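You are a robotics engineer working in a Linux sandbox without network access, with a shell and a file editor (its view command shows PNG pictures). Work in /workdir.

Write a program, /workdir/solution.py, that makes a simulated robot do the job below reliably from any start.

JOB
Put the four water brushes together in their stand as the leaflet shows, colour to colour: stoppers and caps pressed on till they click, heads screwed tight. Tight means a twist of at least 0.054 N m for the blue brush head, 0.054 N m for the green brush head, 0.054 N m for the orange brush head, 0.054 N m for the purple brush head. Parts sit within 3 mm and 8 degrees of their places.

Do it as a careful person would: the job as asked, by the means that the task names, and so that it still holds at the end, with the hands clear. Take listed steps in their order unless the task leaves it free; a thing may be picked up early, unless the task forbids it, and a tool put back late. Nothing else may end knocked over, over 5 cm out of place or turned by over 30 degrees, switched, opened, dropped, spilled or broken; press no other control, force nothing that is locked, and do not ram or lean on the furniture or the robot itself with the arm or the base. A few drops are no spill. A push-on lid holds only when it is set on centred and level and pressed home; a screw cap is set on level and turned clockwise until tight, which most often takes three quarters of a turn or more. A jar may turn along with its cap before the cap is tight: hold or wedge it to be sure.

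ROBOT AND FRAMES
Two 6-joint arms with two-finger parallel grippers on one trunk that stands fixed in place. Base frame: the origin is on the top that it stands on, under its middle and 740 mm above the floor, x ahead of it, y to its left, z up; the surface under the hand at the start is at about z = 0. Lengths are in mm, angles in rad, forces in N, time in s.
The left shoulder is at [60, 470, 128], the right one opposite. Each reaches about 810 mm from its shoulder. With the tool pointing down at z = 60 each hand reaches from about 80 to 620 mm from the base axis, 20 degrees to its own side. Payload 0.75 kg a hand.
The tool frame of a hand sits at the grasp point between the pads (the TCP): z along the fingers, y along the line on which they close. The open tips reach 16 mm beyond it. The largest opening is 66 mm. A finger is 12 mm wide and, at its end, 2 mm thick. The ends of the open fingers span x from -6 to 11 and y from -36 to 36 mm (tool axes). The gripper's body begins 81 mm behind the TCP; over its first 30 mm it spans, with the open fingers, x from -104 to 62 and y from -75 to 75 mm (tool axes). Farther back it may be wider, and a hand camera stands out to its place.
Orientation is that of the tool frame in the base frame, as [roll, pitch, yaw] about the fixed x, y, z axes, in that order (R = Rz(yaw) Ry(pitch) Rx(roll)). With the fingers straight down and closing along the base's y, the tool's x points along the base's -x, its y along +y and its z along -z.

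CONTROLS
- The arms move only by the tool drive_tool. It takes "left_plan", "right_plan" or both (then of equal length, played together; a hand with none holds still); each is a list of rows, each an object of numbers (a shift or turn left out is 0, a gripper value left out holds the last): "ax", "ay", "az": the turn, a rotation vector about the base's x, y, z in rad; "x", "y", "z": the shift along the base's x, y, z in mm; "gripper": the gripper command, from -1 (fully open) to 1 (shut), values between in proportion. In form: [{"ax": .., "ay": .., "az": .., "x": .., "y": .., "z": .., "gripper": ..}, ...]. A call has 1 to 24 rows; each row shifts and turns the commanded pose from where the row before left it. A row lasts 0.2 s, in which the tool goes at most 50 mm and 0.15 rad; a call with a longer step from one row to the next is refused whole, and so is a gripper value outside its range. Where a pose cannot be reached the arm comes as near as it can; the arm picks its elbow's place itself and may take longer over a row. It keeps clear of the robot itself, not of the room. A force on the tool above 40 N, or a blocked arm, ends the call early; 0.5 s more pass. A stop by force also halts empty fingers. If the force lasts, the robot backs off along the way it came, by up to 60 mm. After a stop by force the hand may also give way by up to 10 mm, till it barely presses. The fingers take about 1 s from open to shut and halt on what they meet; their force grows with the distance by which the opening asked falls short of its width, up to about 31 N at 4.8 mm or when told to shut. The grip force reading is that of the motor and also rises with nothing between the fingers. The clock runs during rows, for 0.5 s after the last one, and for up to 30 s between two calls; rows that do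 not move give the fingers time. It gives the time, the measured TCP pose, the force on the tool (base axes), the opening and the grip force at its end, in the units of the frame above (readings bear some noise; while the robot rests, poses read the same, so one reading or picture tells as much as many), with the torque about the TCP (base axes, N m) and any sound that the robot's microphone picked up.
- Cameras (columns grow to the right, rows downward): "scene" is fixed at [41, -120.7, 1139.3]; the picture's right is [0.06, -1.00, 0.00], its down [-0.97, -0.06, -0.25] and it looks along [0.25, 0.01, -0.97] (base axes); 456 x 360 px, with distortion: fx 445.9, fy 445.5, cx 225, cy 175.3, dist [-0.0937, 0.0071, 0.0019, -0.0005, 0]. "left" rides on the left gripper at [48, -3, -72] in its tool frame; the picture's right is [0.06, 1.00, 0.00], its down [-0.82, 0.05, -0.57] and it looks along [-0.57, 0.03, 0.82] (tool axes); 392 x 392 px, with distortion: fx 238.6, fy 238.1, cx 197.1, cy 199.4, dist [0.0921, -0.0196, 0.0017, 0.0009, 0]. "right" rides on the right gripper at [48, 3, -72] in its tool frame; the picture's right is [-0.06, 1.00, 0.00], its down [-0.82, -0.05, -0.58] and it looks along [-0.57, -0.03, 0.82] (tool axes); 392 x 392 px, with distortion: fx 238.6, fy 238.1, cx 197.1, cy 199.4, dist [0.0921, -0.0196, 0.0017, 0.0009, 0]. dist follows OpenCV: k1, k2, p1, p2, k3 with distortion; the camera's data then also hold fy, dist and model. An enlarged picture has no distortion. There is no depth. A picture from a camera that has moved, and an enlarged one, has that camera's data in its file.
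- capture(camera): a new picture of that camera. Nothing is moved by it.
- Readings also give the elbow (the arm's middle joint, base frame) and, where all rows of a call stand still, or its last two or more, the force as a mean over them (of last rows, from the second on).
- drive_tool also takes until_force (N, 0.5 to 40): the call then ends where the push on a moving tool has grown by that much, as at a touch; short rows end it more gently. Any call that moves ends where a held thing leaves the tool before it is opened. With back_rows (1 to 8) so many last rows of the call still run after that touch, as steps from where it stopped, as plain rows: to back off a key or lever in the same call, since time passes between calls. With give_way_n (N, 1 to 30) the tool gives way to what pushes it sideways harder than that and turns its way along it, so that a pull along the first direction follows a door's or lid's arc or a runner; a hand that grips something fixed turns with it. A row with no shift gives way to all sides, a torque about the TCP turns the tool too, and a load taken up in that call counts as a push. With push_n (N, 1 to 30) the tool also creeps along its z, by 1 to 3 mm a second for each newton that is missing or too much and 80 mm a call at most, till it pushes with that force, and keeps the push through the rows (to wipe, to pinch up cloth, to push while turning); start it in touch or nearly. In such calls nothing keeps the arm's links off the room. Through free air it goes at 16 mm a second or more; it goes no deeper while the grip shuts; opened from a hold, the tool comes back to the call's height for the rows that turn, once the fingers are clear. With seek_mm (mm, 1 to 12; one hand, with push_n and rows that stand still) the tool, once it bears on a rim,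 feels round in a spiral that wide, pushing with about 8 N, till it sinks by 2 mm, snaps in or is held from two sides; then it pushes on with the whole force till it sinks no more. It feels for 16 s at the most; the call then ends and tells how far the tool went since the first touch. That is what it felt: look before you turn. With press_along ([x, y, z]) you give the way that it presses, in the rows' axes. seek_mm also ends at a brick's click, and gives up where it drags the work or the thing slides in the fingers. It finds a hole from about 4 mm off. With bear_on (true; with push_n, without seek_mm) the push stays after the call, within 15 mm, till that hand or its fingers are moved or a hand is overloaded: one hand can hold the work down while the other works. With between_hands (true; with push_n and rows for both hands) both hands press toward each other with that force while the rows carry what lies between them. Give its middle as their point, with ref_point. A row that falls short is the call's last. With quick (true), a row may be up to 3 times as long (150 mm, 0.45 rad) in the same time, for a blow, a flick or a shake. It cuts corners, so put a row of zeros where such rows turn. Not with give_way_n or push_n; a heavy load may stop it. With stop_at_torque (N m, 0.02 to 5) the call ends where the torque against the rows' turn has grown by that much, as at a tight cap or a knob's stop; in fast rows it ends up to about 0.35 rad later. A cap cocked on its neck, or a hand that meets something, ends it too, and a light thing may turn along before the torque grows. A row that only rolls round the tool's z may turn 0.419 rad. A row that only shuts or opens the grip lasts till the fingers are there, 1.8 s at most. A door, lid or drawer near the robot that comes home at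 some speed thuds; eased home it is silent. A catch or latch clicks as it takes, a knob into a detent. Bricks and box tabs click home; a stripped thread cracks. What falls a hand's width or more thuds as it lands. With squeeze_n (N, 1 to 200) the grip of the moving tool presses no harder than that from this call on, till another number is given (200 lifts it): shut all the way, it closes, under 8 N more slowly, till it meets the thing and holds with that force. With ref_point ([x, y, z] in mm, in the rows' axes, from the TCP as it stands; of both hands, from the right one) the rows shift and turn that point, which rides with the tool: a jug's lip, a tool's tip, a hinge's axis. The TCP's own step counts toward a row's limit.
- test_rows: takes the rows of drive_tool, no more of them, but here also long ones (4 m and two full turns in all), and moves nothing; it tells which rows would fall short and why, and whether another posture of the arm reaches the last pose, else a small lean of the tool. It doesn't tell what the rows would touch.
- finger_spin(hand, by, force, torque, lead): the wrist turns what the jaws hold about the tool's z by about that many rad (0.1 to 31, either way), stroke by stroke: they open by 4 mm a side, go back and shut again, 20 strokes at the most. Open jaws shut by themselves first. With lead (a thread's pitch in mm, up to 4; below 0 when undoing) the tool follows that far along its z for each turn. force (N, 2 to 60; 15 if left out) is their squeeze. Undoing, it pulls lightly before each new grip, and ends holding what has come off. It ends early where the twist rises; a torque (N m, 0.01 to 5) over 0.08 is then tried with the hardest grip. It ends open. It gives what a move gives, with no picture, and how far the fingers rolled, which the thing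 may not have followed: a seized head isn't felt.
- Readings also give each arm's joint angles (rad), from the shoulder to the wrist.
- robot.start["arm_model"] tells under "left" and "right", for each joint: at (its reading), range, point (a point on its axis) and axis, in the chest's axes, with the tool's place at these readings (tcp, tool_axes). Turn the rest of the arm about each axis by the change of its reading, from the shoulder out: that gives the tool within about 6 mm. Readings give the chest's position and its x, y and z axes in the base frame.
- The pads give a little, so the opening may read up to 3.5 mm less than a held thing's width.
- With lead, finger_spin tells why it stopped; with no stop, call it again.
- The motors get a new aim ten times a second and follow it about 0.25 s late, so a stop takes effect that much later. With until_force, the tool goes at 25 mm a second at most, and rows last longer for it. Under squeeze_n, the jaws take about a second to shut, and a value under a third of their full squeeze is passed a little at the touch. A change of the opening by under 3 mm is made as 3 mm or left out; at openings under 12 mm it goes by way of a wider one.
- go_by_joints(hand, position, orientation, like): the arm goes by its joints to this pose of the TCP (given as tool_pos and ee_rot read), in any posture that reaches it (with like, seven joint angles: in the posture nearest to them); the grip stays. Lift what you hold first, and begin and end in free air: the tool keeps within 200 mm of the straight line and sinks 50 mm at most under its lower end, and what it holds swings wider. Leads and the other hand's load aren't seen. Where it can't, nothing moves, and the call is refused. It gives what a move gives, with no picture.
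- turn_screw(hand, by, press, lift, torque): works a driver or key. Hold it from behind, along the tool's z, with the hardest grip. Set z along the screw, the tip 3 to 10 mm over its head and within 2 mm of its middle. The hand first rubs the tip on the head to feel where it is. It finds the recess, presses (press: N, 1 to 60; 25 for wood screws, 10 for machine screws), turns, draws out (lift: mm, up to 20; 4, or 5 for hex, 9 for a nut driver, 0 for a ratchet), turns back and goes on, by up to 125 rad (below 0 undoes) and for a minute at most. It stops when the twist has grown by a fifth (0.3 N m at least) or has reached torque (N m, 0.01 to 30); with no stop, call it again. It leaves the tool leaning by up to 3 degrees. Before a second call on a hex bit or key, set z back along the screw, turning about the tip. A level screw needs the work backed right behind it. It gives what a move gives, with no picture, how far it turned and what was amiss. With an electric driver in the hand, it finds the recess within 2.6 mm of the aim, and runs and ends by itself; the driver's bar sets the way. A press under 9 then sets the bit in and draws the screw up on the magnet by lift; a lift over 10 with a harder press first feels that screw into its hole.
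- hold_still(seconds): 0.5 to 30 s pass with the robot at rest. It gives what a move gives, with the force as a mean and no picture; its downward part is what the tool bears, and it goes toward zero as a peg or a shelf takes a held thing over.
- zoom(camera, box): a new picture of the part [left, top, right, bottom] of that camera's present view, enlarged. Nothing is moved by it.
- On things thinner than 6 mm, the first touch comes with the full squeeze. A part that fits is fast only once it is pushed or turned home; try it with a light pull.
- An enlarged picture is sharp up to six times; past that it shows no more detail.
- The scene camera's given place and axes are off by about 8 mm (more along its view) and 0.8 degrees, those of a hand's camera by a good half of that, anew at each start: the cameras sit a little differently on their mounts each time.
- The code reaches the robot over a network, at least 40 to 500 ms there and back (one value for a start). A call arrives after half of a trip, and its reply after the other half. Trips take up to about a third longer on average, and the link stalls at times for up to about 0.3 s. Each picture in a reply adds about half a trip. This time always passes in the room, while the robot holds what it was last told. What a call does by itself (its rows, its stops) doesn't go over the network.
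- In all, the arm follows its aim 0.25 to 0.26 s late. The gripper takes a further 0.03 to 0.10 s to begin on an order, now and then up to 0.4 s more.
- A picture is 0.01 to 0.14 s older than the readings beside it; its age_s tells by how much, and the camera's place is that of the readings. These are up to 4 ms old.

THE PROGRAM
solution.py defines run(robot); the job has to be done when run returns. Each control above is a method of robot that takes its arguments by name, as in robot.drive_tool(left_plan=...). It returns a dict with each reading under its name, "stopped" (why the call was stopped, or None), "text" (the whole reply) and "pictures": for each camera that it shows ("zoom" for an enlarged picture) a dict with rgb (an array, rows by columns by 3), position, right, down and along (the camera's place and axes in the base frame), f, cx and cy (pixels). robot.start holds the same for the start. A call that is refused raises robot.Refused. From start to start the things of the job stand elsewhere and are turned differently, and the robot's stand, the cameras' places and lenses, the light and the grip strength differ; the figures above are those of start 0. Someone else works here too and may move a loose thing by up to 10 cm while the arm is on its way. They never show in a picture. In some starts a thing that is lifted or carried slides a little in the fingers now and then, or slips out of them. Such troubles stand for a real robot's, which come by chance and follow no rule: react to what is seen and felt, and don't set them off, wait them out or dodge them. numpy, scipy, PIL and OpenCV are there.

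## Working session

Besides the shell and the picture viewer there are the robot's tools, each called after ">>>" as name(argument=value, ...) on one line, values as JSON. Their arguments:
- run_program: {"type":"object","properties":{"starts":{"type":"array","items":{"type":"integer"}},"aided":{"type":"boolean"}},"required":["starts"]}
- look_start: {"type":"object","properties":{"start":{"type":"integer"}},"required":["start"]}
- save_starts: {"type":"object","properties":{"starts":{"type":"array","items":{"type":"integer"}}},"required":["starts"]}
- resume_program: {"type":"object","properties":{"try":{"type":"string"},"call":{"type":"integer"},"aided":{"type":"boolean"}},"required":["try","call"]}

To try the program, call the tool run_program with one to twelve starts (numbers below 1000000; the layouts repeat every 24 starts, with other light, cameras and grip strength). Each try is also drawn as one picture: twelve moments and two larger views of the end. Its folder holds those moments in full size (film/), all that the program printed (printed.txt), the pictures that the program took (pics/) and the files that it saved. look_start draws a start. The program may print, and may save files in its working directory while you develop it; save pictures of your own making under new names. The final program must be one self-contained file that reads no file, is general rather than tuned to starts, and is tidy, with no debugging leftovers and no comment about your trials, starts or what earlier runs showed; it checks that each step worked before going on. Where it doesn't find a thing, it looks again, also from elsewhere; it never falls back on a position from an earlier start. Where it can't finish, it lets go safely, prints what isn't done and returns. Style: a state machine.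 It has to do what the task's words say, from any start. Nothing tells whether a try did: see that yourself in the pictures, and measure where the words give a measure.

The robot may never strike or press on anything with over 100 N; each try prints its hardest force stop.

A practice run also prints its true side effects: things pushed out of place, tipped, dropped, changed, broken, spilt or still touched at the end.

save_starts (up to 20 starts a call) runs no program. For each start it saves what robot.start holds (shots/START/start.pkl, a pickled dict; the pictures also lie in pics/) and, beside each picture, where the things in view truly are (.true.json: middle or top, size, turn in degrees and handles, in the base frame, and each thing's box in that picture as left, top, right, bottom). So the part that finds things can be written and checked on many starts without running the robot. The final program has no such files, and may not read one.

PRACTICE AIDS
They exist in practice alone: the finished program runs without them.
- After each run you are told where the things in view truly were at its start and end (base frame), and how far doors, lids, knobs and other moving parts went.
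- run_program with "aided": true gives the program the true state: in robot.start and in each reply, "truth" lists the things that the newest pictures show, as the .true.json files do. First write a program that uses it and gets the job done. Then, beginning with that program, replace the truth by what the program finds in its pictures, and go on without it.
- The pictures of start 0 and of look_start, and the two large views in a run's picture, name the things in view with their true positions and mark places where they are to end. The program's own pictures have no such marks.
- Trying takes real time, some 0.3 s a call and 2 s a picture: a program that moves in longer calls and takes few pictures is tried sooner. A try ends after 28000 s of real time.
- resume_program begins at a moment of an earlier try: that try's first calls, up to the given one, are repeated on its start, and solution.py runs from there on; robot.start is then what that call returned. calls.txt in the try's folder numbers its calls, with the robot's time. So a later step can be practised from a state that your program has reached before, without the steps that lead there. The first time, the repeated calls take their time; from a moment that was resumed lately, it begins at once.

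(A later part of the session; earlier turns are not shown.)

```bash
cd /workdir; ls dev dev/src runs; wc -l dev/src/*.py dev/*.py
```

```text
dev:
__pycache__
ba1.py
build.py
fit1.py
kin.py
m_survey.py
rect1.py
rect2.py
src
t1.py
t2.py
vis0.py

dev/src:
a_geometry.py
b_vision.py
c_stand.py
e_world.py
f_arm.py
y_debug.py

runs:
002_start1
004_start0
005_start0
006_start0
007_start0
008_start0
009_start0
009_start1
010_start13
010_start18
010_start2
010_start21
010_start22
010_start23
010_start5
010_start9
  193 dev/src/a_geometry.py
  182 dev/src/b_vision.py
   93 dev/src/c_stand.py
   99 dev/src/e_world.py
  270 dev/src/f_arm.py
   23 dev/src/y_debug.py
   85 dev/ba1.py
    8 dev/build.py
   28 dev/fit1.py
   50 dev/kin.py
   36 dev/m_survey.py
   18 dev/rect1.py
   18 dev/rect2.py
    8 dev/t1.py
   11 dev/t2.py
   19 dev/vis0.py
 1141 total
```

```bash
cd /workdir; cat dev/src/a_geometry.py dev/src/b_vision.py
```

```text
"""Puts four water brushes together in their stand.

Both arms first calibrate themselves on the stand and survey the table. Then each part is
picked up, turned upright, lined up by the hand camera, seated and checked, in the order of
the leaflet: barrels, stoppers, heads, caps. Lengths are in mm, angles in rad.
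"""
import itertools
import numpy as np
import cv2
from scipy.optimize import least_squares
from scipy.spatial.transform import Rotation
import os, pickle, time  #DBG

# ---------------------------------------------------------------- geometry

X, Y, Z = np.eye(3)
rad = np.radians
norm = np.linalg.norm


def unit(v):
    return v / (norm(v, axis=-1, keepdims=True) + 1e-12)


def rot_x(a):
    c, s = np.cos(a), np.sin(a)
    return np.array([[1, 0, 0], [0, c, -s], [0, s, c]])


def rot_y(a):
    c, s = np.cos(a), np.sin(a)
    return np.array([[c, 0, s], [0, 1, 0], [-s, 0, c]])


def rot_z(a):
    c, s = np.cos(a), np.sin(a)
    return np.array([[c, -s, 0], [s, c, 0], [0, 0, 1]])


def turn(v):
    return cv2.Rodrigues(np.array(v, float))[0]


def turn_of(R):
    return Rotation.from_matrix(R).as_rotvec()


def wrap(a):
    return (a + np.pi) % (2 * np.pi) - np.pi


def angle_between(a, b):
    return float(np.arccos(np.clip(unit(a) @ unit(b), -1, 1)))


def frame_along(z, x_hint):
    """Axes with the given z, and x as near as may be to the hint."""
    z = unit(np.asarray(z, float))
    y = np.cross(z, x_hint)
    y = unit(y if norm(y) > 1e-6 else np.cross(z, np.roll(x_hint, 1)))
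    return np.column_stack([np.cross(y, z), y, z])


class Pose:
    """A rigid placement: axes R and origin p."""

    def __init__(self, R=None, p=(0, 0, 0)):
        self.R = np.eye(3) if R is None else R
        self.p = np.array(p, float)

    def __mul__(self, other):
        return Pose(self.R @ other.R, self.p + self.R @ other.p)

    def __call__(self, points):
        return np.asarray(points, float) @ self.R.T + self.p

    def inverse(self):
        return Pose(self.R.T, -self.p @ self.R)

    def local(self, points):
        return (np.asarray(points, float) - self.p) @ self.R

    def shifted(self, shift):
        return Pose(self.R, self.p + shift)

    def nudged(self, step):
        """The pose after a shift (step[:3]) and a turn (step[3:]) in its own axes."""
        return Pose(self.R @ turn(step[3:]), self.p + self.R @ step[:3])

    def step_to(self, other):
        return np.r_[self.local(other.p), turn_of(self.R.T @ other.R)]

    @property
    def axis(self):
        return self.R[:, 2]


def flat_pose(x, y, yaw):
    return Pose(rot_z(yaw), (x, y, 0))


def yaw_of(pose):
    return float(np.arctan2(pose.R[1, 0], pose.R[0, 0]))


def pointing(azimuth, dip, roll=0.0):
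    """Tool axes that point along an azimuth, dipped below level; at roll 0 the camera is below."""
    return rot_z(azimuth) @ rot_y(dip) @ rot_x(roll) @ rot_y(np.pi / 2)


class Chain:
    """Kinematics of one six-joint arm."""
    UPPER = np.array([59.55, 0, 300.0])
    FORE = 300.0
    HAND = 199.75
    TOOL = rot_y(np.pi / 2)
    MASS = (0.9, 0.75, 0.9)

    def __init__(self, model, chest):
        keep = [0, 1, 3, 4, 5, 6]
        self.low, self.high = np.array(model["range"], float)[keep].T
        self.shoulder = np.array(model["point"][1], float) + [0, 0, round(chest[2])]
        mirror = np.sign(model["axis"][0][2])
        self.sign = np.array([mirror, 1, 1, mirror, 1, mirror])

    def links(self, q):
        """The tool's pose, a point on each joint's axis, and the axes."""
        q = q * self.sign
        waist = rot_z(q[0])
        upper = waist @ rot_y(q[1])
        fore = upper @ rot_y(q[2] - np.pi / 2)
        rolled = fore @ rot_x(q[3])
        hand = rolled @ rot_y(q[4]) @ rot_x(q[5])
        elbow = self.shoulder + upper @ self.UPPER
        wrist = elbow + fore[:, 0] * self.FORE
        points = np.array([self.shoulder, self.shoulder, elbow, wrist, wrist, wrist])
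        axes = np.array([Z, waist[:, 1], waist[:, 1], fore[:, 0], rolled[:, 1], hand[:, 0]])
        return Pose(hand @ self.TOOL, wrist + hand[:, 0] * self.HAND), points, axes * self.sign[:, None]

    def forward(self, q):
        return self.links(q)[0]

    def jacobian(self, q):
        tool, points, axes = self.links(q)
        return np.vstack([np.cross(axes, tool.p - points).T, axes.T])

    def weight_torque(self, q):
        """What the arm's own weight puts on each joint, in N m."""
        tool, points, axes = self.links(q)
        shoulder, elbow, wrist = points[1:4]
        centres = (shoulder + 0.75 * (elbow - shoulder), (elbow + wrist) / 2, wrist + 85 * tool.axis)
        torque = np.zeros(6)
        for mass, centre, n in zip(self.MASS, centres, (2, 3, 6)):
            arm = centre - points[:n]
            torque[:n] += 0.00981 * mass * (axes[:n, 1] * arm[:, 0] - axes[:n, 0] * arm[:, 1])
        return torque

    def inverse(self, tool):
        """Both wrist solutions, or none where the pose is out of reach."""
        w = tool.p - tool.axis * self.HAND - self.shoulder
        out, reach, upper = np.hypot(w[0], w[1]), norm(w), norm(self.UPPER)
        if not 60 < reach < upper + self.FORE - 0.01:
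            return []
        waist = np.arctan2(w[1], w[0])
        rise = np.arctan2(w[2], out) + np.arccos((upper ** 2 + reach ** 2 - self.FORE ** 2) / (2 * upper * reach))
        lean = np.arctan2(self.UPPER[2], self.UPPER[0]) - rise
        dip = np.arctan2(upper * np.sin(rise) - w[2], out - upper * np.cos(rise))
        M = (rot_z(waist) @ rot_y(dip)).T @ tool.R @ self.TOOL.T
        bend = np.arccos(np.clip(M[0, 0], -1, 1))
        return [self.sign * [waist, lean, dip - lean + np.pi / 2, np.arctan2(s * M[1, 0], -s * M[2, 0]),
                             s * bend, np.arctan2(s * M[0, 1], s * M[0, 2])] for s in (1, -1)]

    def room(self, q):
        """How far the joints are from their nearest end."""
        return float(min((q - self.low).min(), (self.high - q).min()))

    def postures(self, tool, margin=0.1):
        return [q for q in self.inverse(tool) if self.room(q) > margin and q[2] > 0.42]

    def nearest(self, tool, near):
        found = [near + wrap(q - near) for q in self.inverse(tool)]
        return min(found, key=lambda q: np.abs(q - near).sum()) if found else None

    def blend(self, tool, q_read, trust):
        """Joint angles that agree best with a pose reading and with angles known to within trust."""
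        q = q_read.copy()
        weight = np.repeat([1 / 0.15, 1 / 0.001], 3)
        for _ in range(2):
            now = self.forward(q)
            miss = np.r_[tool.p - now.p, turn_of(tool.R @ now.R.T)]
            A = np.vstack([self.jacobian(q) * weight[:, None], np.eye(6) / trust])
            q = q + np.linalg.lstsq(A, np.r_[miss * weight, (q_read - q) / trust], rcond=None)[0]
        return q


# ---------------------------------------------------------------- pictures

COLOURS = ("blue", "green", "orange", "purple")
DARK = "dark"


def likeness(rgb, colour):
    """How much pixels look like a colour, on a scale on which a clear edge is a step of about 1."""
    r, g, b = (np.log(rgb[..., i] + 10.0) for i in range(3))
    if colour == "blue":
        return np.clip(np.minimum(b - r + 0.45, 2 * (g - r) + 0.5), -0.2, 1.2)
    if colour == "green":
        return np.clip(1.6 * np.minimum(g - r + 0.2, g - b + 0.1), -0.2, 1.2)
    if colour == "purple":
        return np.clip(1.5 * np.minimum(b - g + 0.2, r - g + 0.2), -0.2, 1.2)
    if colour == "orange":
        return np.clip(np.minimum(r - b - 0.5, 2.5 * (r - g)), -0.2, 1.5)
    return -0.8 * r


def finger_outline(opening):
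    """Corners of the two fingers in the tool frame."""
    levels = ((16, -2, 7, 2), (0, -8, 11, 10), (-20, -17, 21, 19), (-38, -25, 31, 26), (-62, -22, 27, 27))
    return [np.array([(x, side * (opening / 2 + y), z) for z, back, front, thick in levels
                      for x in (back, front) for y in (0, thick)], float) for side in (1, -1)]


class View:
    """A picture without distortion, with the place of its camera."""

    def __init__(self, picture, camera, tool, opening):
        self.rgb = np.asarray(picture["rgb"], np.float32)
        self.f = np.array([picture["f"], picture.get("fy", picture["f"])], float)
        self.centre = np.array([picture["cx"], picture["cy"]], float)
        self.size = np.array(self.rgb.shape[1::-1])
        self.camera, self.tool = camera, tool
        self.maps = {}
        self.open = np.ones(self.rgb.shape[:2], np.float32)
        for finger in finger_outline(opening):
            self.hide(tool(finger), 1.0)

    def project(self, points):
        local = self.camera.local(points)
        return local[..., :2] / np.maximum(local[..., 2:], 1.0) * self.f + self.centre

    def rays(self, pixels):
        flat = (np.asarray(pixels, float) - self.centre) / self.f
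        return unit(np.concatenate([flat, np.ones_like(flat[..., :1])], -1)) @ self.camera.R.T

    def on_level(self, pixels, height):
        rays = self.rays(pixels)
        return self.camera.p + rays * (height - self.camera.p[2]) / np.minimum(rays[..., 2:], -1e-3)

    def scale(self, point):
        """Pixels per mm at a point."""
        return self.f[0] / max(self.camera.local(point)[2], 1.0)

    def hull(self, points):
        return cv2.convexHull(np.clip(self.project(points), -2e4, 2e4).round().astype(np.int32))

    def hide(self, corners, margin):
        """Marks what lies behind a convex thing as not seen."""
        hull = self.hull(corners)
        cv2.fillConvexPoly(self.open, hull, 0)
        cv2.polylines(self.open, [hull], True, 0, max(1, int(2 * margin * self.f[0] / 90)))

    def sample(self, image, pixels, border=None):
        grid = np.clip(pixels, -1e3, 1e4).reshape(-1, pixels.shape[-2], 2).astype(np.float32)
        mode = cv2.BORDER_REPLICATE if border is None else cv2.BORDER_CONSTANT
        out = [cv2.remap(image, grid[i:i + 30000], None, cv2.INTER_LINEAR, borderMode=mode, borderValue=border or 0)
               for i in range(0, len(grid), 30000)]
        return np.concatenate(out).reshape(pixels.shape[:-1] + image.shape[2:])

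    def sees(self, points):
        return self.sample(self.open, self.project(points), 0) > 0.99

    def map(self, colour):
        if colour not in self.maps:
            self.maps[colour] = likeness(cv2.GaussianBlur(self.rgb, (0, 0), 0.7), colour).astype(np.float32)
        return self.maps[colour]


class Edges:
    """Points on a thing's edges, in its own frame, each with the edge's direction, the way to its
    inner side, and the colour that this side has."""

    def __init__(self, points, along, inward, colours):
        self.points, self.along, self.inward = (np.array(a, float).reshape(-1, 3) for a in (points, along, inward))
        self.colours = np.array(colours)

    def only(self, keep):
        return Edges(self.points[keep], self.along[keep], self.inward[keep], self.colours[keep])

    def in_view(self, view, pose):
        """Their pixels and the outward normals in the picture."""
        pixels = view.project(pose(self.points))
        along = unit(view.project(pose(self.points + 0.05 * self.along)) - pixels)
        normals = np.column_stack([along[:, 1], -along[:, 0]])
        inward = view.project(pose(self.points + 0.05 * self.inward)) - pixels
        return pixels, normals * np.where((inward * normals).sum(1) > 0, -1, 1)[:, None]


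def find_edges(view, pixels, normals, colours, reach):
    """For each point, how far along its normal the picture shows the edge, and whether it does."""
    step, half = 0.5, 4
    n = int(np.ceil(reach / step)) + 2 * half
    offsets = np.arange(-n, n + 1) * step
    places = pixels[:, None] + normals[:, None] * offsets[None, :, None]
    profile = view.sample(view.rgb, places)
    value = np.zeros(profile.shape[:2])
    for colour in set(colours):
        value[colours == colour] = likeness(profile[colours == colour], colour)
    total = np.cumsum(value, 1)
    at = np.arange(2 * half, len(offsets) - 2 * half)
    drop = ((total[:, at - 1] - total[:, at - half - 2]) - (total[:, at + half + 1] - total[:, at])) / (half + 1)
    best = np.argmax(drop * (1 - 0.25 * (offsets[at] / reach) ** 2), 1)
    rows, k = np.arange(len(pixels)), at[best]
    window = profile[rows[:, None], k[:, None] + np.arange(-half - 1, half + 2)]
    inner, outer = window[:, :2].mean(1), window[:, -2:].mean(1)
    contrast = inner - outer
    share = np.einsum("nkc,nc->nk", window[:, 1:-1] - outer[:, None], contrast) / ((contrast ** 2).sum(1)[:, None] + 1)
    share = np.clip(share, -0.1, 1.1)
    found = offsets[k] + step * (share.sum(1) - half - 0.5)
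    seen = view.sample(view.open, (pixels + normals * found[:, None])[None], 0)[0] > 0.99
    return found, seen & (drop[rows, best] > 0.17)


class Fit:
    """A fitted pose, the share of the edge points in view that agree with it, and their number."""

    def __init__(self, pose, share=0.0, count=0, information=None):
        self.pose, self.share, self.count, self.information = pose, share, count, information


def fit_pose(shape, views, start, spread, reaches, prior=None):
    """Moves a shape till its edges lie on those in the views.

    spread: how far the pose may be from the prior (a 6 x 6 covariance or six deviations, own axes).
    reaches: how far from the shape an edge is sought, in mm, round by round.
    """
    spread = np.asarray(spread, float)
    stiffness = np.linalg.inv(spread) if spread.ndim == 2 else np.diag(spread ** -2.0)
    pose, prior, result = start, prior or start, Fit(start)
    for reach in reaches:
        rows, misses, widths, total = [], [], [], 0
        for view in views:
            edges = shape.edges(view, pose)
            if len(edges.points):
                edges = edges.only(view.sees(pose(edges.points)[None])[0])
            if len(edges.points) == 0:
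                continue
            total += len(edges.points)
            scale = view.scale(pose(edges.points.mean(0)))
            pixels, normals = edges.in_view(view, pose)
            found, good = find_edges(view, pixels, normals, edges.colours, max(2.0, reach * scale))
            steps = np.diag([0.01] * 3 + [1e-4] * 3)
            slope = [((view.project(pose.nudged(s)(edges.points)) - pixels) * normals).sum(1) / s.sum() for s in steps]
            noise = 0.8 + 0.08 * scale
            rows.append(np.array(slope).T[good] / noise)
            misses.append(found[good] / noise)
            widths.append(np.full(good.sum(), max(0.45, 0.22 * reach * scale) / noise))
        if total == 0 or sum(map(len, misses)) < 8:
            return Fit(pose)
        J, miss, width = np.vstack(rows), np.concatenate(misses), np.concatenate(widths)
        step, pull = np.zeros(6), pose.step_to(prior)
        for widen in (3, 2, 1.4, 1, 1, 1):
            weight = 1 / (1 + ((miss - J @ step) / (widen * width)) ** 2) ** 1.5
            information = J.T @ (J * weight[:, None])
            step = np.linalg.solve(information + stiffness, J.T @ (weight * miss) + stiffness @ pull)
        pose = pose.nudged(step)
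        agree = int((np.abs(miss - J @ step) < 1.0).sum())
        result = Fit(pose, agree / total, agree, information)
    return result


def blobs(view, colour, level, least):
    """Pixel lists of the patches of a colour."""
    mask = ((view.map(colour) > level) & (view.open > 0.5)).astype(np.uint8)
    count, labels, stats, _ = cv2.connectedComponentsWithStats(mask)
    return [np.argwhere(labels == i)[:, ::-1].astype(float) for i in range(1, count) if stats[i, 4] >= least]
```

```bash
cd /workdir; cat dev/src/c_stand.py dev/src/e_world.py
```

```text
# ---------------------------------------------------------------- the stand

class StandShape:
    """The stand. Its x runs along the row of holes from blue to purple; the colour marks are at -y."""
    TOP, PLATE, FLOOR = 46.0, 6.0, 14.0
    HOLE_X = dict(zip(COLOURS, (-90.0, -30.0, 30.0, 90.0)))
    G = dict(hx=11.0, hy=8.4, px=14.0, p0=-30.8, p1=-14.8, b0=-34.0, b1=26.0, s0=20.0, s1=36.0, pl=125.0, w0=-49.0, w1=41.0, ph=6.0, bl=125.0)

    def __init__(self, g=None):
        g = self.g = g or self.G
        rows = []

        def line(a, b, inward, colour, n, facing, hole=None):
            a, b = np.array(a, float), np.array(b, float)
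            for t in (np.arange(n) + 1) / (n + 1):
                rows.append((a + t * (b - a), unit(b - a), inward, colour, facing, hole))

        def rectangle(centre, u, v, colour, facing, hole=None):
            centre = np.array(centre, float)
            for a, b, n in ((u, v, 5), (v, u, 4)):
                for s in (1, -1):
                    line(centre + s * b - a, centre + s * b + a, -s * unit(b), colour, n, facing, hole)

        for colour, x in self.HOLE_X.items():
            rectangle((x, 0, self.TOP), g["hx"] * X, g["hy"] * Y, DARK, Z, colour)
            if colour != "orange":
                rectangle((x, (g["p0"] + g["p1"]) / 2, self.TOP), g["px"] * X, (g["p1"] - g["p0"]) / 2 * Y, colour, Z)
                rectangle((x, g["b0"], (g["s0"] + g["s1"]) / 2), g["px"] * X, (g["s1"] - g["s0"]) / 2 * Z, colour, -Y)
        for s, block, plate in ((-1, g["b0"], g["w0"]), (1, g["b1"], g["w1"])):
            line((-120, block, g["ph"]), (120, block, g["ph"]), s * Y, DARK, 14, s * Y)
            line((-120, plate, 0), (120, plate, 0), Z, DARK, 14, s * Y)
        self.all = Edges(*list(zip(*rows))[:4])
        self.facing = np.array([row[4] for row in rows])
        self.hole = np.array([row[5] or "" for row in rows])
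        self.filled = set()

    def edges(self, view, pose):
        to_eye = unit(pose.local(view.camera.p) - self.all.points)
        keep = ((to_eye * self.facing).sum(1) > 0.15) & (view.camera.local(pose(self.all.points))[:, 2] > 25)
        return self.all.only(keep & ~np.isin(self.hole, list(self.filled)))


def contrast_score(view, shape, pose):
    """A rough measure of how well a shape's edges lie on those of the picture."""
    edges = shape.edges(view, pose)
    if len(edges.points) == 0:
        return 0.0
    inner, outer = (view.project(pose(edges.points + s * edges.inward)) for s in (2.5, -2.5))
    seen = view.sample(view.open, inner[None], 0)[0] > 0.99
    score = 0.0
    for colour in set(edges.colours[seen]):
        take = seen & (edges.colours == colour)
        step = view.sample(view.map(colour), inner[take][None]) - view.sample(view.map(colour), outer[take][None])
        score += np.clip(step, -0.4, 0.4).sum()
    return score


def stand_guesses(view):
    """Poses of the stand that would put two of its colour marks on patches in the picture."""
    g = StandShape.G
    marks = {}
    for colour in ("blue", "green", "purple"):
        marks[colour] = []
        for pixels in blobs(view, colour, 0.45, 12):
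            if view.rays(pixels.mean(0))[2] < -0.3:
                points = view.on_level(pixels, StandShape.TOP)
                if 6 < np.sqrt(points.var(0).sum()) < 15:
                    marks[colour].append(points.mean(0))
    for one, two in itertools.combinations(marks, 2):
        gap = StandShape.HOLE_X[two] - StandShape.HOLE_X[one]
        for a, b in itertools.product(marks[one], marks[two]):
            stretch = norm(b - a) / gap
            if 0.8 < stretch < 1.25:
                middle = view.camera.p + ((a + b) / 2 - view.camera.p) / stretch
                R = rot_z(np.arctan2(*(b - a)[1::-1]))
                mark = [(StandShape.HOLE_X[one] + StandShape.HOLE_X[two]) / 2, (g["p0"] + g["p1"]) / 2, StandShape.TOP]
                yield Pose(R, middle - R @ mark)


def fit_stand(view, shape, expected):
    """The stand as it appears in a view, sought at the expected pose first and then anywhere."""
    spread, best = (30, 30, 30, 0.1, 0.1, 0.1), Fit(None)
    if expected is not None:
        best = fit_pose(shape, [view], expected, spread, (4, 3, 2, 1.5, 1))
    if best.share < 0.75:
        guesses = sorted(stand_guesses(view), key=lambda pose: -contrast_score(view, shape, pose))
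        for guess in guesses[:3]:
            fit = fit_pose(shape, [view], guess, spread, (7, 5, 4, 3, 2, 1.5, 1))
            if fit.count * fit.share > best.count * best.share:
                best = fit
    return best if best.share > 0.6 and best.count > 70 else None


# ---------------------------------------------------------------- what the arms must keep clear of

def box_distance(points, low, high):
    beyond = np.maximum(np.array(low) - points, points - np.array(high))
    return norm(np.maximum(beyond, 0), axis=1) + np.minimum(beyond.max(1), 0)


def rod_distances(points, starts, ends):
    """Distances of points (rows) from line segments (columns)."""
    span = ends - starts
    offset = points[:, None] - starts
    t = np.clip((offset * span).sum(2) / ((span ** 2).sum(1) + 1e-9), 0, 1)
    return norm(offset - t[..., None] * span, axis=2)


def drum_distance(points, centre, radius, top):
    out, up = norm(points[:, :2] - centre[:2], axis=1) - radius, points[:, 2] - top
    return np.hypot(np.maximum(out, 0), np.maximum(up, 0)) + np.minimum(np.maximum(out, up), 0)


HAND_BALLS = np.array(
    [(x, y, -85, 15) for x in (-11, 11) for y in (-64, -40, -14, 14, 40, 64)]
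    + [(50, 0, -82, 14), (32, 0, -86, 10), (-52, 0, -120, 18), (-12, 0, -112, 33), (0, 0, -150, 44), (0, 0, -197, 42)]
    + [(x, y, z, 19) for x, z in ((-102, -110), (-80, -120)) for y in (-11, 11)], float)


def finger_balls(opening):
    """The fingers' surfaces as small balls (x, y, z, radius) in the tool frame."""
    rows = []
    for z in (15.5, 12, 8, 4, 0, -6, -13, -21, -30, -40, -52, -64):
        back = np.interp(z, (-64, -40, 0, 16), (-22, -26, -8, -1.5))
        front = np.interp(z, (-64, -40, 0, 16), (26, 31, 11, 6.5))
        thick = np.interp(z, (-64, -40, -20, 0, 16), (27, 26, 19, 10, 2))
        r = 0.5 if z > 10 else min(0.3 * thick, 6)
        rows += [(x, side * (opening / 2 + y), z, r) for side in (1, -1) for y in (r, thick - r)
                 for x in (back + r, (back + front) / 2, front - r)]
    return np.array(rows)


class World:
    """The room, which is fixed, and the things on the table as far as they are known."""
    BACK_WALL, SIDE_WALL = 715.0, -630.0
    LEAFLET_HALF, LEAFLET_HEIGHT, LEAFLET_LEAN = 210.0, 266.0, rad(20)

    def __init__(self):
        self.stand = None
        self.board = None
        self.leaflet = None
        self.parts = {}
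        self.arms = []
        self.floor = 70.0

    def leaflet_distance(self, points):
        """The leaflet's frame is at the middle of its foot, with x towards its back."""
        pose, half = (self.leaflet, self.LEAFLET_HALF) if self.leaflet else (flat_pose(420, 0, 0), 320)
        x, y, z = pose.local(points).T
        front = z * np.sin(self.LEAFLET_LEAN) - x * np.cos(self.LEAFLET_LEAN)
        return np.maximum(np.maximum(front, z - self.LEAFLET_HEIGHT), np.abs(y) - half) - 4

    def distance(self, points, arm, skip=(), table=True):
        """How far points are from the nearest thing other than the given arm and the skipped things."""
        x, y, z = points.T
        found = [self.BACK_WALL - x, y - self.SIDE_WALL, self.leaflet_distance(points),
                 drum_distance(points, np.zeros(3), 54, 62),
                 box_distance(points, (250, 420, 0), (720, 1500, 40)),
                 box_distance(points, (500, 500, 0), (720, 1500, 270))]
        if table:
            found.append(z - self.floor)
        if self.stand and "stand" not in skip:
            local, g = self.stand.local(points), StandShape.G
            found.append(box_distance(local, (-g["bl"], g["b0"], 0), (g["bl"], g["b1"], StandShape.TOP)))
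            found.append(box_distance(local, (-g["pl"], g["w0"], 0), (g["pl"], g["w1"], g["ph"])))
        if self.board and "board" not in skip:
            found.append(BoardShape.distance(self.board.local(points)))
        rods = [(np.array([0, 0, 60.0]), np.array([0, 0, 130.0]), 42), (np.array([0, 0, 130.0]), np.array([-110, 0, 800.0]), 36)]
        for other in self.arms:
            base = other.chain.shoulder
            found += [drum_distance(points, base, 106, 22), drum_distance(points, base, 66, 80)]
            if other is not arm:
                rods += other.rods()
        for part in self.parts.values():
            if part not in skip:
                rods += part.rods()
        starts, ends, radii = (np.array(column) for column in zip(*rods))
        found.append((rod_distances(points, starts, ends) - radii).min(1))
        return np.min(found, 0)

    def clearance(self, arm, q, opening=None, skip=(), load=True):
        """The least gap between the arm at true joint angles q, with its load, and anything else."""
        tool, joints, _ = arm.chain.links(q)
        shoulder, elbow, wrist = joints[1:4]
        balls = np.vstack([arm.finger_balls(opening), HAND_BALLS] + ([arm.load_balls()] if load and arm.load else []))
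        hand = tool(balls[:, :3])
        forearm = wrist + np.outer((0.17, 0.33, 0.55, 0.78, 1.0), elbow - wrist)
        gaps = self.distance(np.vstack([hand, forearm]), arm, skip) - np.r_[balls[:, 3], 40, 40, 30, 30, 42]
        own = rod_distances(hand, np.array([shoulder - 60 * Z, shoulder]), np.array([shoulder + 30 * Z, elbow]))
        return float(min(gaps.min(), (own - [62, 36] - balls[:, 3:]).min()))
```

```bash
cd /workdir; cat dev/src/f_arm.py dev/src/y_debug.py dev/m_survey.py dev/build.py
```

```text
# ---------------------------------------------------------------- one arm

class Trouble(Exception):
    """A step did not work out; the state machine decides what follows."""


class Arm:
    """An arm, with what is known about the gap between its readings and its true pose.

    'Motor' angles are those that the readings give; 'true' angles are those of the links.
    """
    ERROR_SPREAD = np.r_[[0.02, 0.012, 0.012, 0.04, 0.04, 0.04], [0.001, 0.002, 0.008, 0.008], [4.0] * 3, [0.007] * 3]
    FRICTION = np.array([5.0, 9.5, 7.0, 6.0, 4.0, 9.0]) / 1000
    DROOP = np.array([0.0, 1.9, 2.2, 0.0, 3.0, 0.0]) / 1000

    def __init__(self, robot, side, world):
        start = robot.start
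        self.robot, self.side, self.world = robot, side, world
        self.chain = Chain(start["arm_model"][side], start["chest position"])
        self.errors = np.zeros(len(self.ERROR_SPREAD))
        self.load = None
        self.sounds = ""
        self.ball_cache = {}
        self.read(start)
        picture = start["pictures"][side]
        self.lens = {key: picture[key] for key in ("f", "cx", "cy", "dist")}
        self.frame = np.array(picture["rgb"].shape[1::-1], float)
        self.mount = self.chain.forward(self.motor).inverse() * self.camera_pose(picture)
        self.command = self.motor.copy()
        self.anchored = False

    @staticmethod
    def camera_pose(picture):
        U, _, V = np.linalg.svd(np.array([picture["right"], picture["down"], picture["along"]], float).T)
        return Pose(U @ V, picture["position"])

    def read(self, reply):
        side = self.side
        tool = Pose(Rotation.from_euler("xyz", reply[side + "_ee_rot"]).as_matrix(), reply[side + "_tool_pos"])
        self.motor = self.chain.blend(tool, np.delete(np.array(reply[side + "_joint angles"], float), 2), 0.0007)
        self.opening = float(reply[side + "_opening"])
        self.force = np.array(reply.get(side + "_mean force", reply[side + "_contact_force"]), float)
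        self.reply = reply

    # -- calibrated model

    def offsets(self, q, errors=None):
        errors = self.errors if errors is None else errors
        return errors[:6] + np.r_[0, errors[6:10], 0] * self.chain.weight_torque(q)

    def true_angles(self, motor=None):
        motor = self.motor if motor is None else motor
        return motor + self.offsets(motor)

    def motor_angles(self, q):
        return q - self.offsets(q - self.errors[:6])

    def tool(self):
        return self.chain.forward(self.true_angles())

    def camera_mount(self, errors=None):
        return self.mount.nudged((self.errors if errors is None else errors)[10:])

    def camera(self, motor, errors):
        return self.chain.forward(motor + self.offsets(motor, errors)) * self.camera_mount(errors)

    # -- shape

    def finger_balls(self, opening=None):
        key = round(self.opening if opening is None else opening)
        if key not in self.ball_cache:
            self.ball_cache[key] = finger_balls(key)
        return self.ball_cache[key]

    def load_balls(self):
        return self.load.balls(self.load.grip)

    def rods(self):
        tool, joints, _ = self.chain.links(self.true_angles())
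        return [(joints[1], joints[2], 55), (joints[2], joints[3], 50), (joints[3], tool.p, 50),
                (tool([0, -60, -85]), tool([0, 60, -85]), 35), (tool([50, 0, -85]), tool([-100, 0, -115]), 35)]

    # -- pictures

    def look(self, points=None, margin=0.0):
        """A picture of the hand camera: all of its view, or enlarged to the given points."""
        box = np.r_[0, 0, self.frame]
        if points is not None:
            local = (self.tool() * self.camera_mount()).local(points)
            flat = local[:, :2] / np.maximum(local[:, 2:], 1.0)
            pixels = flat * (1 + self.lens["dist"][0] * np.minimum((flat ** 2).sum(1, keepdims=True), 1.5))
            pixels = np.clip(pixels * self.lens["f"] + [self.lens["cx"], self.lens["cy"]], 0, self.frame)
            half = np.ptp(pixels, axis=0).max() / 2 + margin * self.lens["f"] / max(local[:, 2].mean(), 40)
            half = np.clip(half, self.frame.min() / 12, self.frame.min() / 2)
            middle = np.clip((pixels.min(0) + pixels.max(0)) / 2, half, self.frame - half)
            box = np.r_[middle - half, middle + half]
        reply = self.robot.zoom(camera=self.side, box=[int(round(v)) for v in box])
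        picture = reply["pictures"]["zoom"]
        self.motor = self.chain.blend(self.camera_pose(picture) * self.mount.inverse(), self.motor, 0.002)
        view = View(picture, self.tool() * self.camera_mount(), self.tool(), self.opening)
        view.arm, view.motor = self, self.motor.copy()
        DBG.view(view, picture, reply)  #DBG
        return view

    # -- motion

    def call(self, name, **arguments):
        reply = getattr(self.robot, name)(**arguments)
        self.read(reply)
        self.sounds += str(reply.get("sound", ""))
        if reply["stopped"]:
            self.anchored = False
        DBG.call(self, name, arguments, reply)  #DBG
        return reply

    def droop(self, motor):
        return self.DROOP * self.chain.weight_torque(motor)

    def swing(self, q):
        """Goes by the joints to true angles q, to within the joints' friction."""
        motor = self.motor_angles(q)
        command = np.clip(motor - self.droop(motor), self.chain.low + 0.01, self.chain.high - 0.01)
        tool = self.chain.forward(command)
        try:
            reply = self.call("go_by_joints", hand=self.side, position=tool.p.tolist(),
                              orientation=Rotation.from_matrix(tool.R).as_euler("xyz").tolist(),
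                              like=np.insert(command, 2, 0).tolist())
        except self.robot.Refused as refusal:
            raise Trouble(f"the arm refused a move ({refusal})")
        if reply["stopped"] or np.abs(self.motor - motor).max() > 0.12:
            self.anchored = False
            raise Trouble(f"a move fell short ({reply['stopped']})")
        self.command, self.anchored = command, True

    def way_is_clear(self, start, goal, gap):
        """Whether the straight way in joint space keeps the gap, or as much of it as its ends have."""
        ends = [self.chain.forward(q).p for q in (start, goal)]
        own = [min(gap, self.world.clearance(self, q) - 1.5) for q in (start, goal)]
        steps = int(np.ceil(np.abs((goal - start) * [550, 550, 450, 220, 220, 120]).sum() / 22))
        for t in sorted(np.arange(1, steps) / steps, key=lambda t: abs(t - 0.5)):
            q = start + t * (goal - start)
            p = self.chain.forward(q).p
            need = min([gap] + [o + 0.2 * norm(p - end) for o, end in zip(own, ends)])
            if self.world.clearance(self, q) < need:
                return False
        return True

    def lifted(self, q, height):
        """A posture above q, drawn in towards the shoulder where it has to be."""
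        tool = self.chain.forward(q)
        inward = unit((self.chain.shoulder - tool.p) * [1, 1, 0])
        for draw in (0, 40, 90, 150):
            found = self.chain.nearest(tool.shifted(height * Z + draw * inward), q)
            if found is not None and self.chain.room(found) > 0.03 and self.world.clearance(self, found) > 15:
                return found
        return None

    def route(self, goal, gap=22):
        """Postures to go through, the goal last, or None."""
        start = self.true_angles()
        if self.way_is_clear(start, goal, gap):
            return [goal]
        ups, downs = ([v for v in (self.lifted(q, h) for h in (70, 150, 240)) if v is not None] for q in (start, goal))
        middles = [v for v in (self.lifted((start + goal) / 2, h) for h in (60, 140, 240)) if v is not None]
        hubs = [np.r_[q[0], -0.35, 1.55, q[3:]] for q in ((start + goal) / 2, goal, start)]
        known = {}

        def clear(a, b):
            key = (id(a), id(b))
            if key not in known:
                known[key] = self.way_is_clear(a, b, gap)
            return known[key]

        options = itertools.chain(([v] for v in middles + ups + downs + hubs), itertools.product(ups, downs),
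                                  itertools.product(ups, hubs, downs))
        for vias in options:
            way = [start, *vias, goal]
            if all(self.world.clearance(self, v) > 15 for v in vias) and all(map(clear, way, way[1:])):
                return way[1:]
        return None

    def travel(self, goals):
        """Goes to the first of the given postures that it can get to."""
        for goal in itertools.islice(goals, 6):
            way = self.route(goal)
            if way is None:
                continue
            try:
                for q in way:
                    self.swing(q)
                return goal
            except Trouble as trouble:
                DBG.say("travel:", trouble)  #DBG
                if "refused" not in str(trouble):
                    raise
        raise Trouble("no clear way")

    def effort(self, q):
        return float(np.abs(q - self.true_angles()) @ [1, 1, 1, 0.45, 0.45, 0.3] + 0.25 * abs(q[3]))

    def look_postures(self, target, distance, directions, raised=0.3, rolls=range(0, 360, 30), gap=25):
        """Clear postures in which the camera looks at a target, best first.

        directions: (way of looking, cost) pairs. raised: how far above the picture's middle the target is.
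        """
        mount, found = self.camera_mount().inverse(), []
        for direction, cost in directions:
            for roll in rolls:
                R = frame_along(direction, X) @ rot_z(rad(roll)) @ rot_x(-raised)
                tool = Pose(R, target - distance * unit(direction)) * mount
                found += [(cost + self.effort(q), q) for q in self.chain.postures(tool, 0.15)]
        for _, q in sorted(found, key=lambda item: item[0]):
            if self.world.clearance(self, q) > gap:
                yield q

    def park(self):
        """Moves the arm out of the other one's way."""
        home = np.array([0.12, -0.3, 1.65, 0, 1.75, 0.1])
        if np.abs(self.true_angles() - home)[:3].max() > 0.1:
            self.travel([home])


def downward(most, cost=2.0):
    """Ways of looking down, with a cost that grows with the slant."""
    return [(-Z, 0.0)] + [(rot_z(a) @ rot_y(s) @ -Z, cost * s) for s in np.arange(0.2, most + 0.01, 0.2)
                          for a in rad(np.arange(0, 360, 45))]


class Calibration:
    """Fits the joint and camera errors of both arms, and the stand's pose, to sightings of the stand."""

    def __init__(self, world):
        self.world = world
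        self.sightings = []
        self.places = []

    def add(self, view, fit, moved=False):
        if moved or not self.places:
            self.places.append(np.r_[fit.pose.p[:2], yaw_of(fit.pose)])
        floor = np.diag(np.repeat([0.3, 0.0012], 3) ** 2)
        covariance = np.linalg.inv(fit.information + np.diag(np.repeat([30, 0.2], 3) ** -2.0)) + floor
        whiten = np.linalg.cholesky(np.linalg.inv(covariance)).T
        self.sightings.append((view.arm, view.motor, view.camera.inverse() * fit.pose, whiten, len(self.places) - 1))

    def misfits(self, x):
        arms = self.world.arms
        n = len(Arm.ERROR_SPREAD)
        errors = {arm: x[i * n:(i + 1) * n] * Arm.ERROR_SPREAD for i, arm in enumerate(arms)}
        places = [flat_pose(*place) for place in x[2 * n:].reshape(-1, 3)]
        return np.array([whiten @ (arm.camera(motor, errors[arm]) * seen).step_to(places[place])
                         for arm, motor, seen, whiten, place in self.sightings])

    def solve(self):
        """Returns how badly each sighting agrees with the result, in standard deviations."""
        arms, n = self.world.arms, len(Arm.ERROR_SPREAD)

        def residuals(x):
            misfits = self.misfits(x)
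            soften = (1 + (misfits ** 2).sum(1, keepdims=True) / 30) ** -0.4
            return np.r_[(misfits * soften).ravel(), x[:2 * n]]

        x = np.concatenate([arm.errors / Arm.ERROR_SPREAD for arm in arms] + self.places)
        x = least_squares(residuals, x, x_scale="jac", ftol=1e-4, max_nfev=25).x
        for i, arm in enumerate(arms):
            arm.errors = x[i * n:(i + 1) * n] * Arm.ERROR_SPREAD
        self.places = list(x[2 * n:].reshape(-1, 3))
        self.world.stand = flat_pose(*self.places[-1])
        return norm(self.misfits(x), axis=1)


class Debug:
    def __init__(self):
        self.n = 0; self.truth = {}; self.time = 0; self.calls = 0; self.tag = ''; self.t0 = time.time(); self.moves = []
    def say(self, *a):
        with np.printoptions(precision=2, suppress=True, linewidth=200):
            print(f"[{self.time:.0f}s c{self.calls} v{self.n}]", *[f'{x:.2f}' if isinstance(x, float) else x for x in a], flush=True, file=open('log.txt', 'a'))
    def take(self, reply):
        self.calls += 1
        for t in reply.get('truth') or []: self.truth[t['name']] = t
    def view(self, view, picture, reply):
        self.take(reply); self.n += 1; view.n = self.n
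        os.makedirs('v', exist_ok=True)
        pickle.dump(dict(picture={k: picture[k] for k in picture.keys()}, side=view.arm.side, motor=view.motor, opening=view.arm.opening, camera=(view.camera.R, view.camera.p),
                         tool=(view.tool.R, view.tool.p), truth=reply.get('truth'), tag=self.tag, time=self.time, errors=view.arm.errors.copy()), open(f'v/{self.n:04d}.pkl', 'wb'))
    def call(self, arm, name, arguments, reply):
        self.take(reply); self.time = reply['time']
        extra = [l for l in reply['text'].split('\n') if not l.startswith(('left_', 'right_', 'chest', 'time', 'truth', 'right joints', 'left joints'))]
        if extra: self.say('   reply', name, arm.side, extra, reply['stopped'])
    def dump(self, name, obj):
        pickle.dump(obj, open(name + '.pkl', 'wb'))
DBG = Debug()
def run(robot):
    world = World(); arms = world.arms = [Arm(robot, s, world) for s in ("left", "right")]
    cal = Calibration(world); shape = StandShape(); moves = []
    def go(arm, goals):
        before = arm.motor.copy(); arm.travel(goals); arm.call('hold_still', seconds=0.5)
        moves.append((arm.side, before, arm.command.copy(), arm.motor.copy(), arm.force.copy()))
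    for arm in arms: arm.park()
    for arm in arms:
        s = np.sign(arm.chain.shoulder[1]); DBG.tag = 'cal'
        if world.stand is None:
            go(arm, arm.look_postures(np.array([280, -10, 46.]), 340, downward(0.6)))
            view = arm.look(); fit = fit_stand(view, shape, None); DBG.say('first', fit and (fit.pose.p, yaw_of(fit.pose), fit.share, fit.count))
            cal.add(view, fit); cal.solve()
        for az, dip, dist, roll in ((0, 75, 260, 0), (45, 50, 220, 0), (-45, 50, 220, 0), (0, 40, 190, 0), (0, 70, 220, 90), (30, 80, 220, 180), (-30, 70, 220, -90), (-20, 55, 230, 150), (20, 35, 240, 30)):
            target = world.stand([0, -4, 40]); radial = np.arctan2(*(target - arm.chain.shoulder)[1::-1])
            found = []
            for da, dd, dr in itertools.product((0, -15, 15), (0, -8, 8), (0, -25, 25)):
                R = rot_z(radial + rad(az + da)) @ rot_y(rad(dip + dd)) @ rot_x(rad(roll + dr)) @ np.array([[0, 0, 1], [1, 0, 0], [0, 1, 0.]]) @ rot_x(-0.35)
                d = rot_z(radial + rad(az + da)) @ rot_y(rad(dip + dd)) @ X
                tool = Pose(R, target - dist * d) * arm.camera_mount().inverse()
                found += [(abs(da) + abs(dd) + abs(dr) + 10 * arm.effort(q), q) for q in arm.chain.postures(tool, 0.15)]
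            try: go(arm, (q for _, q in sorted(found, key=lambda i: i[0]) if world.clearance(arm, q) > 20))
            except Trouble as t: DBG.say(az, dip, t); continue
            view = arm.look(); fit = fit_stand(view, shape, world.stand)
            DBG.say(arm.side, az, dip, roll, fit and (np.round(world.stand.step_to(fit.pose) * [1, 1, 1, 57, 57, 57], 1), round(fit.share, 2), fit.count))
            if fit: cal.add(view, fit); m = cal.solve()
        DBG.say(m, arm.errors * 1000); DBG.tag = 'survey'
        for k, y in enumerate((270, 90) if s > 0 else (-90, -270, -450)):
            for x in (170, 335, 490)[::1 if k % 2 else -1]:
                target = np.array([x, y, 10.])
                try: go(arm, arm.look_postures(target, 340, downward(0.6), 0.42))
                except Trouble as t: DBG.say(x, y, t); continue
                arm.look(target[None], 135)
        arm.park()
    DBG.dump('cal', dict(moves=moves, stand=(world.stand.R, world.stand.p), errors=[a.errors for a in arms], mounts=[(a.mount.R, a.mount.p) for a in arms], truth=DBG.truth))
    DBG.say('stand', world.stand.p, np.degrees(yaw_of(world.stand)), DBG.truth.get('brush stand'), 'real', time.time() - DBG.t0)
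import glob,sys,os
final='final' in sys.argv; main=[a for a in sys.argv[1:] if a.endswith('.py')]
fs=sorted(glob.glob('/workdir/dev/src/*.py'))
if final: fs=[f for f in fs if 'y_debug' not in f]
s=''.join(open(f).read() for f in fs)+''.join('\n\n'+open(f).read() for f in main)
if final: s=''.join(l for l in s.splitlines(True) if '#DBG' not in l)
open('/workdir/dev/lib.py' if 'lib' in sys.argv else '/workdir/solution.py','w').write(s)
compile(s,'solution.py','exec')
```

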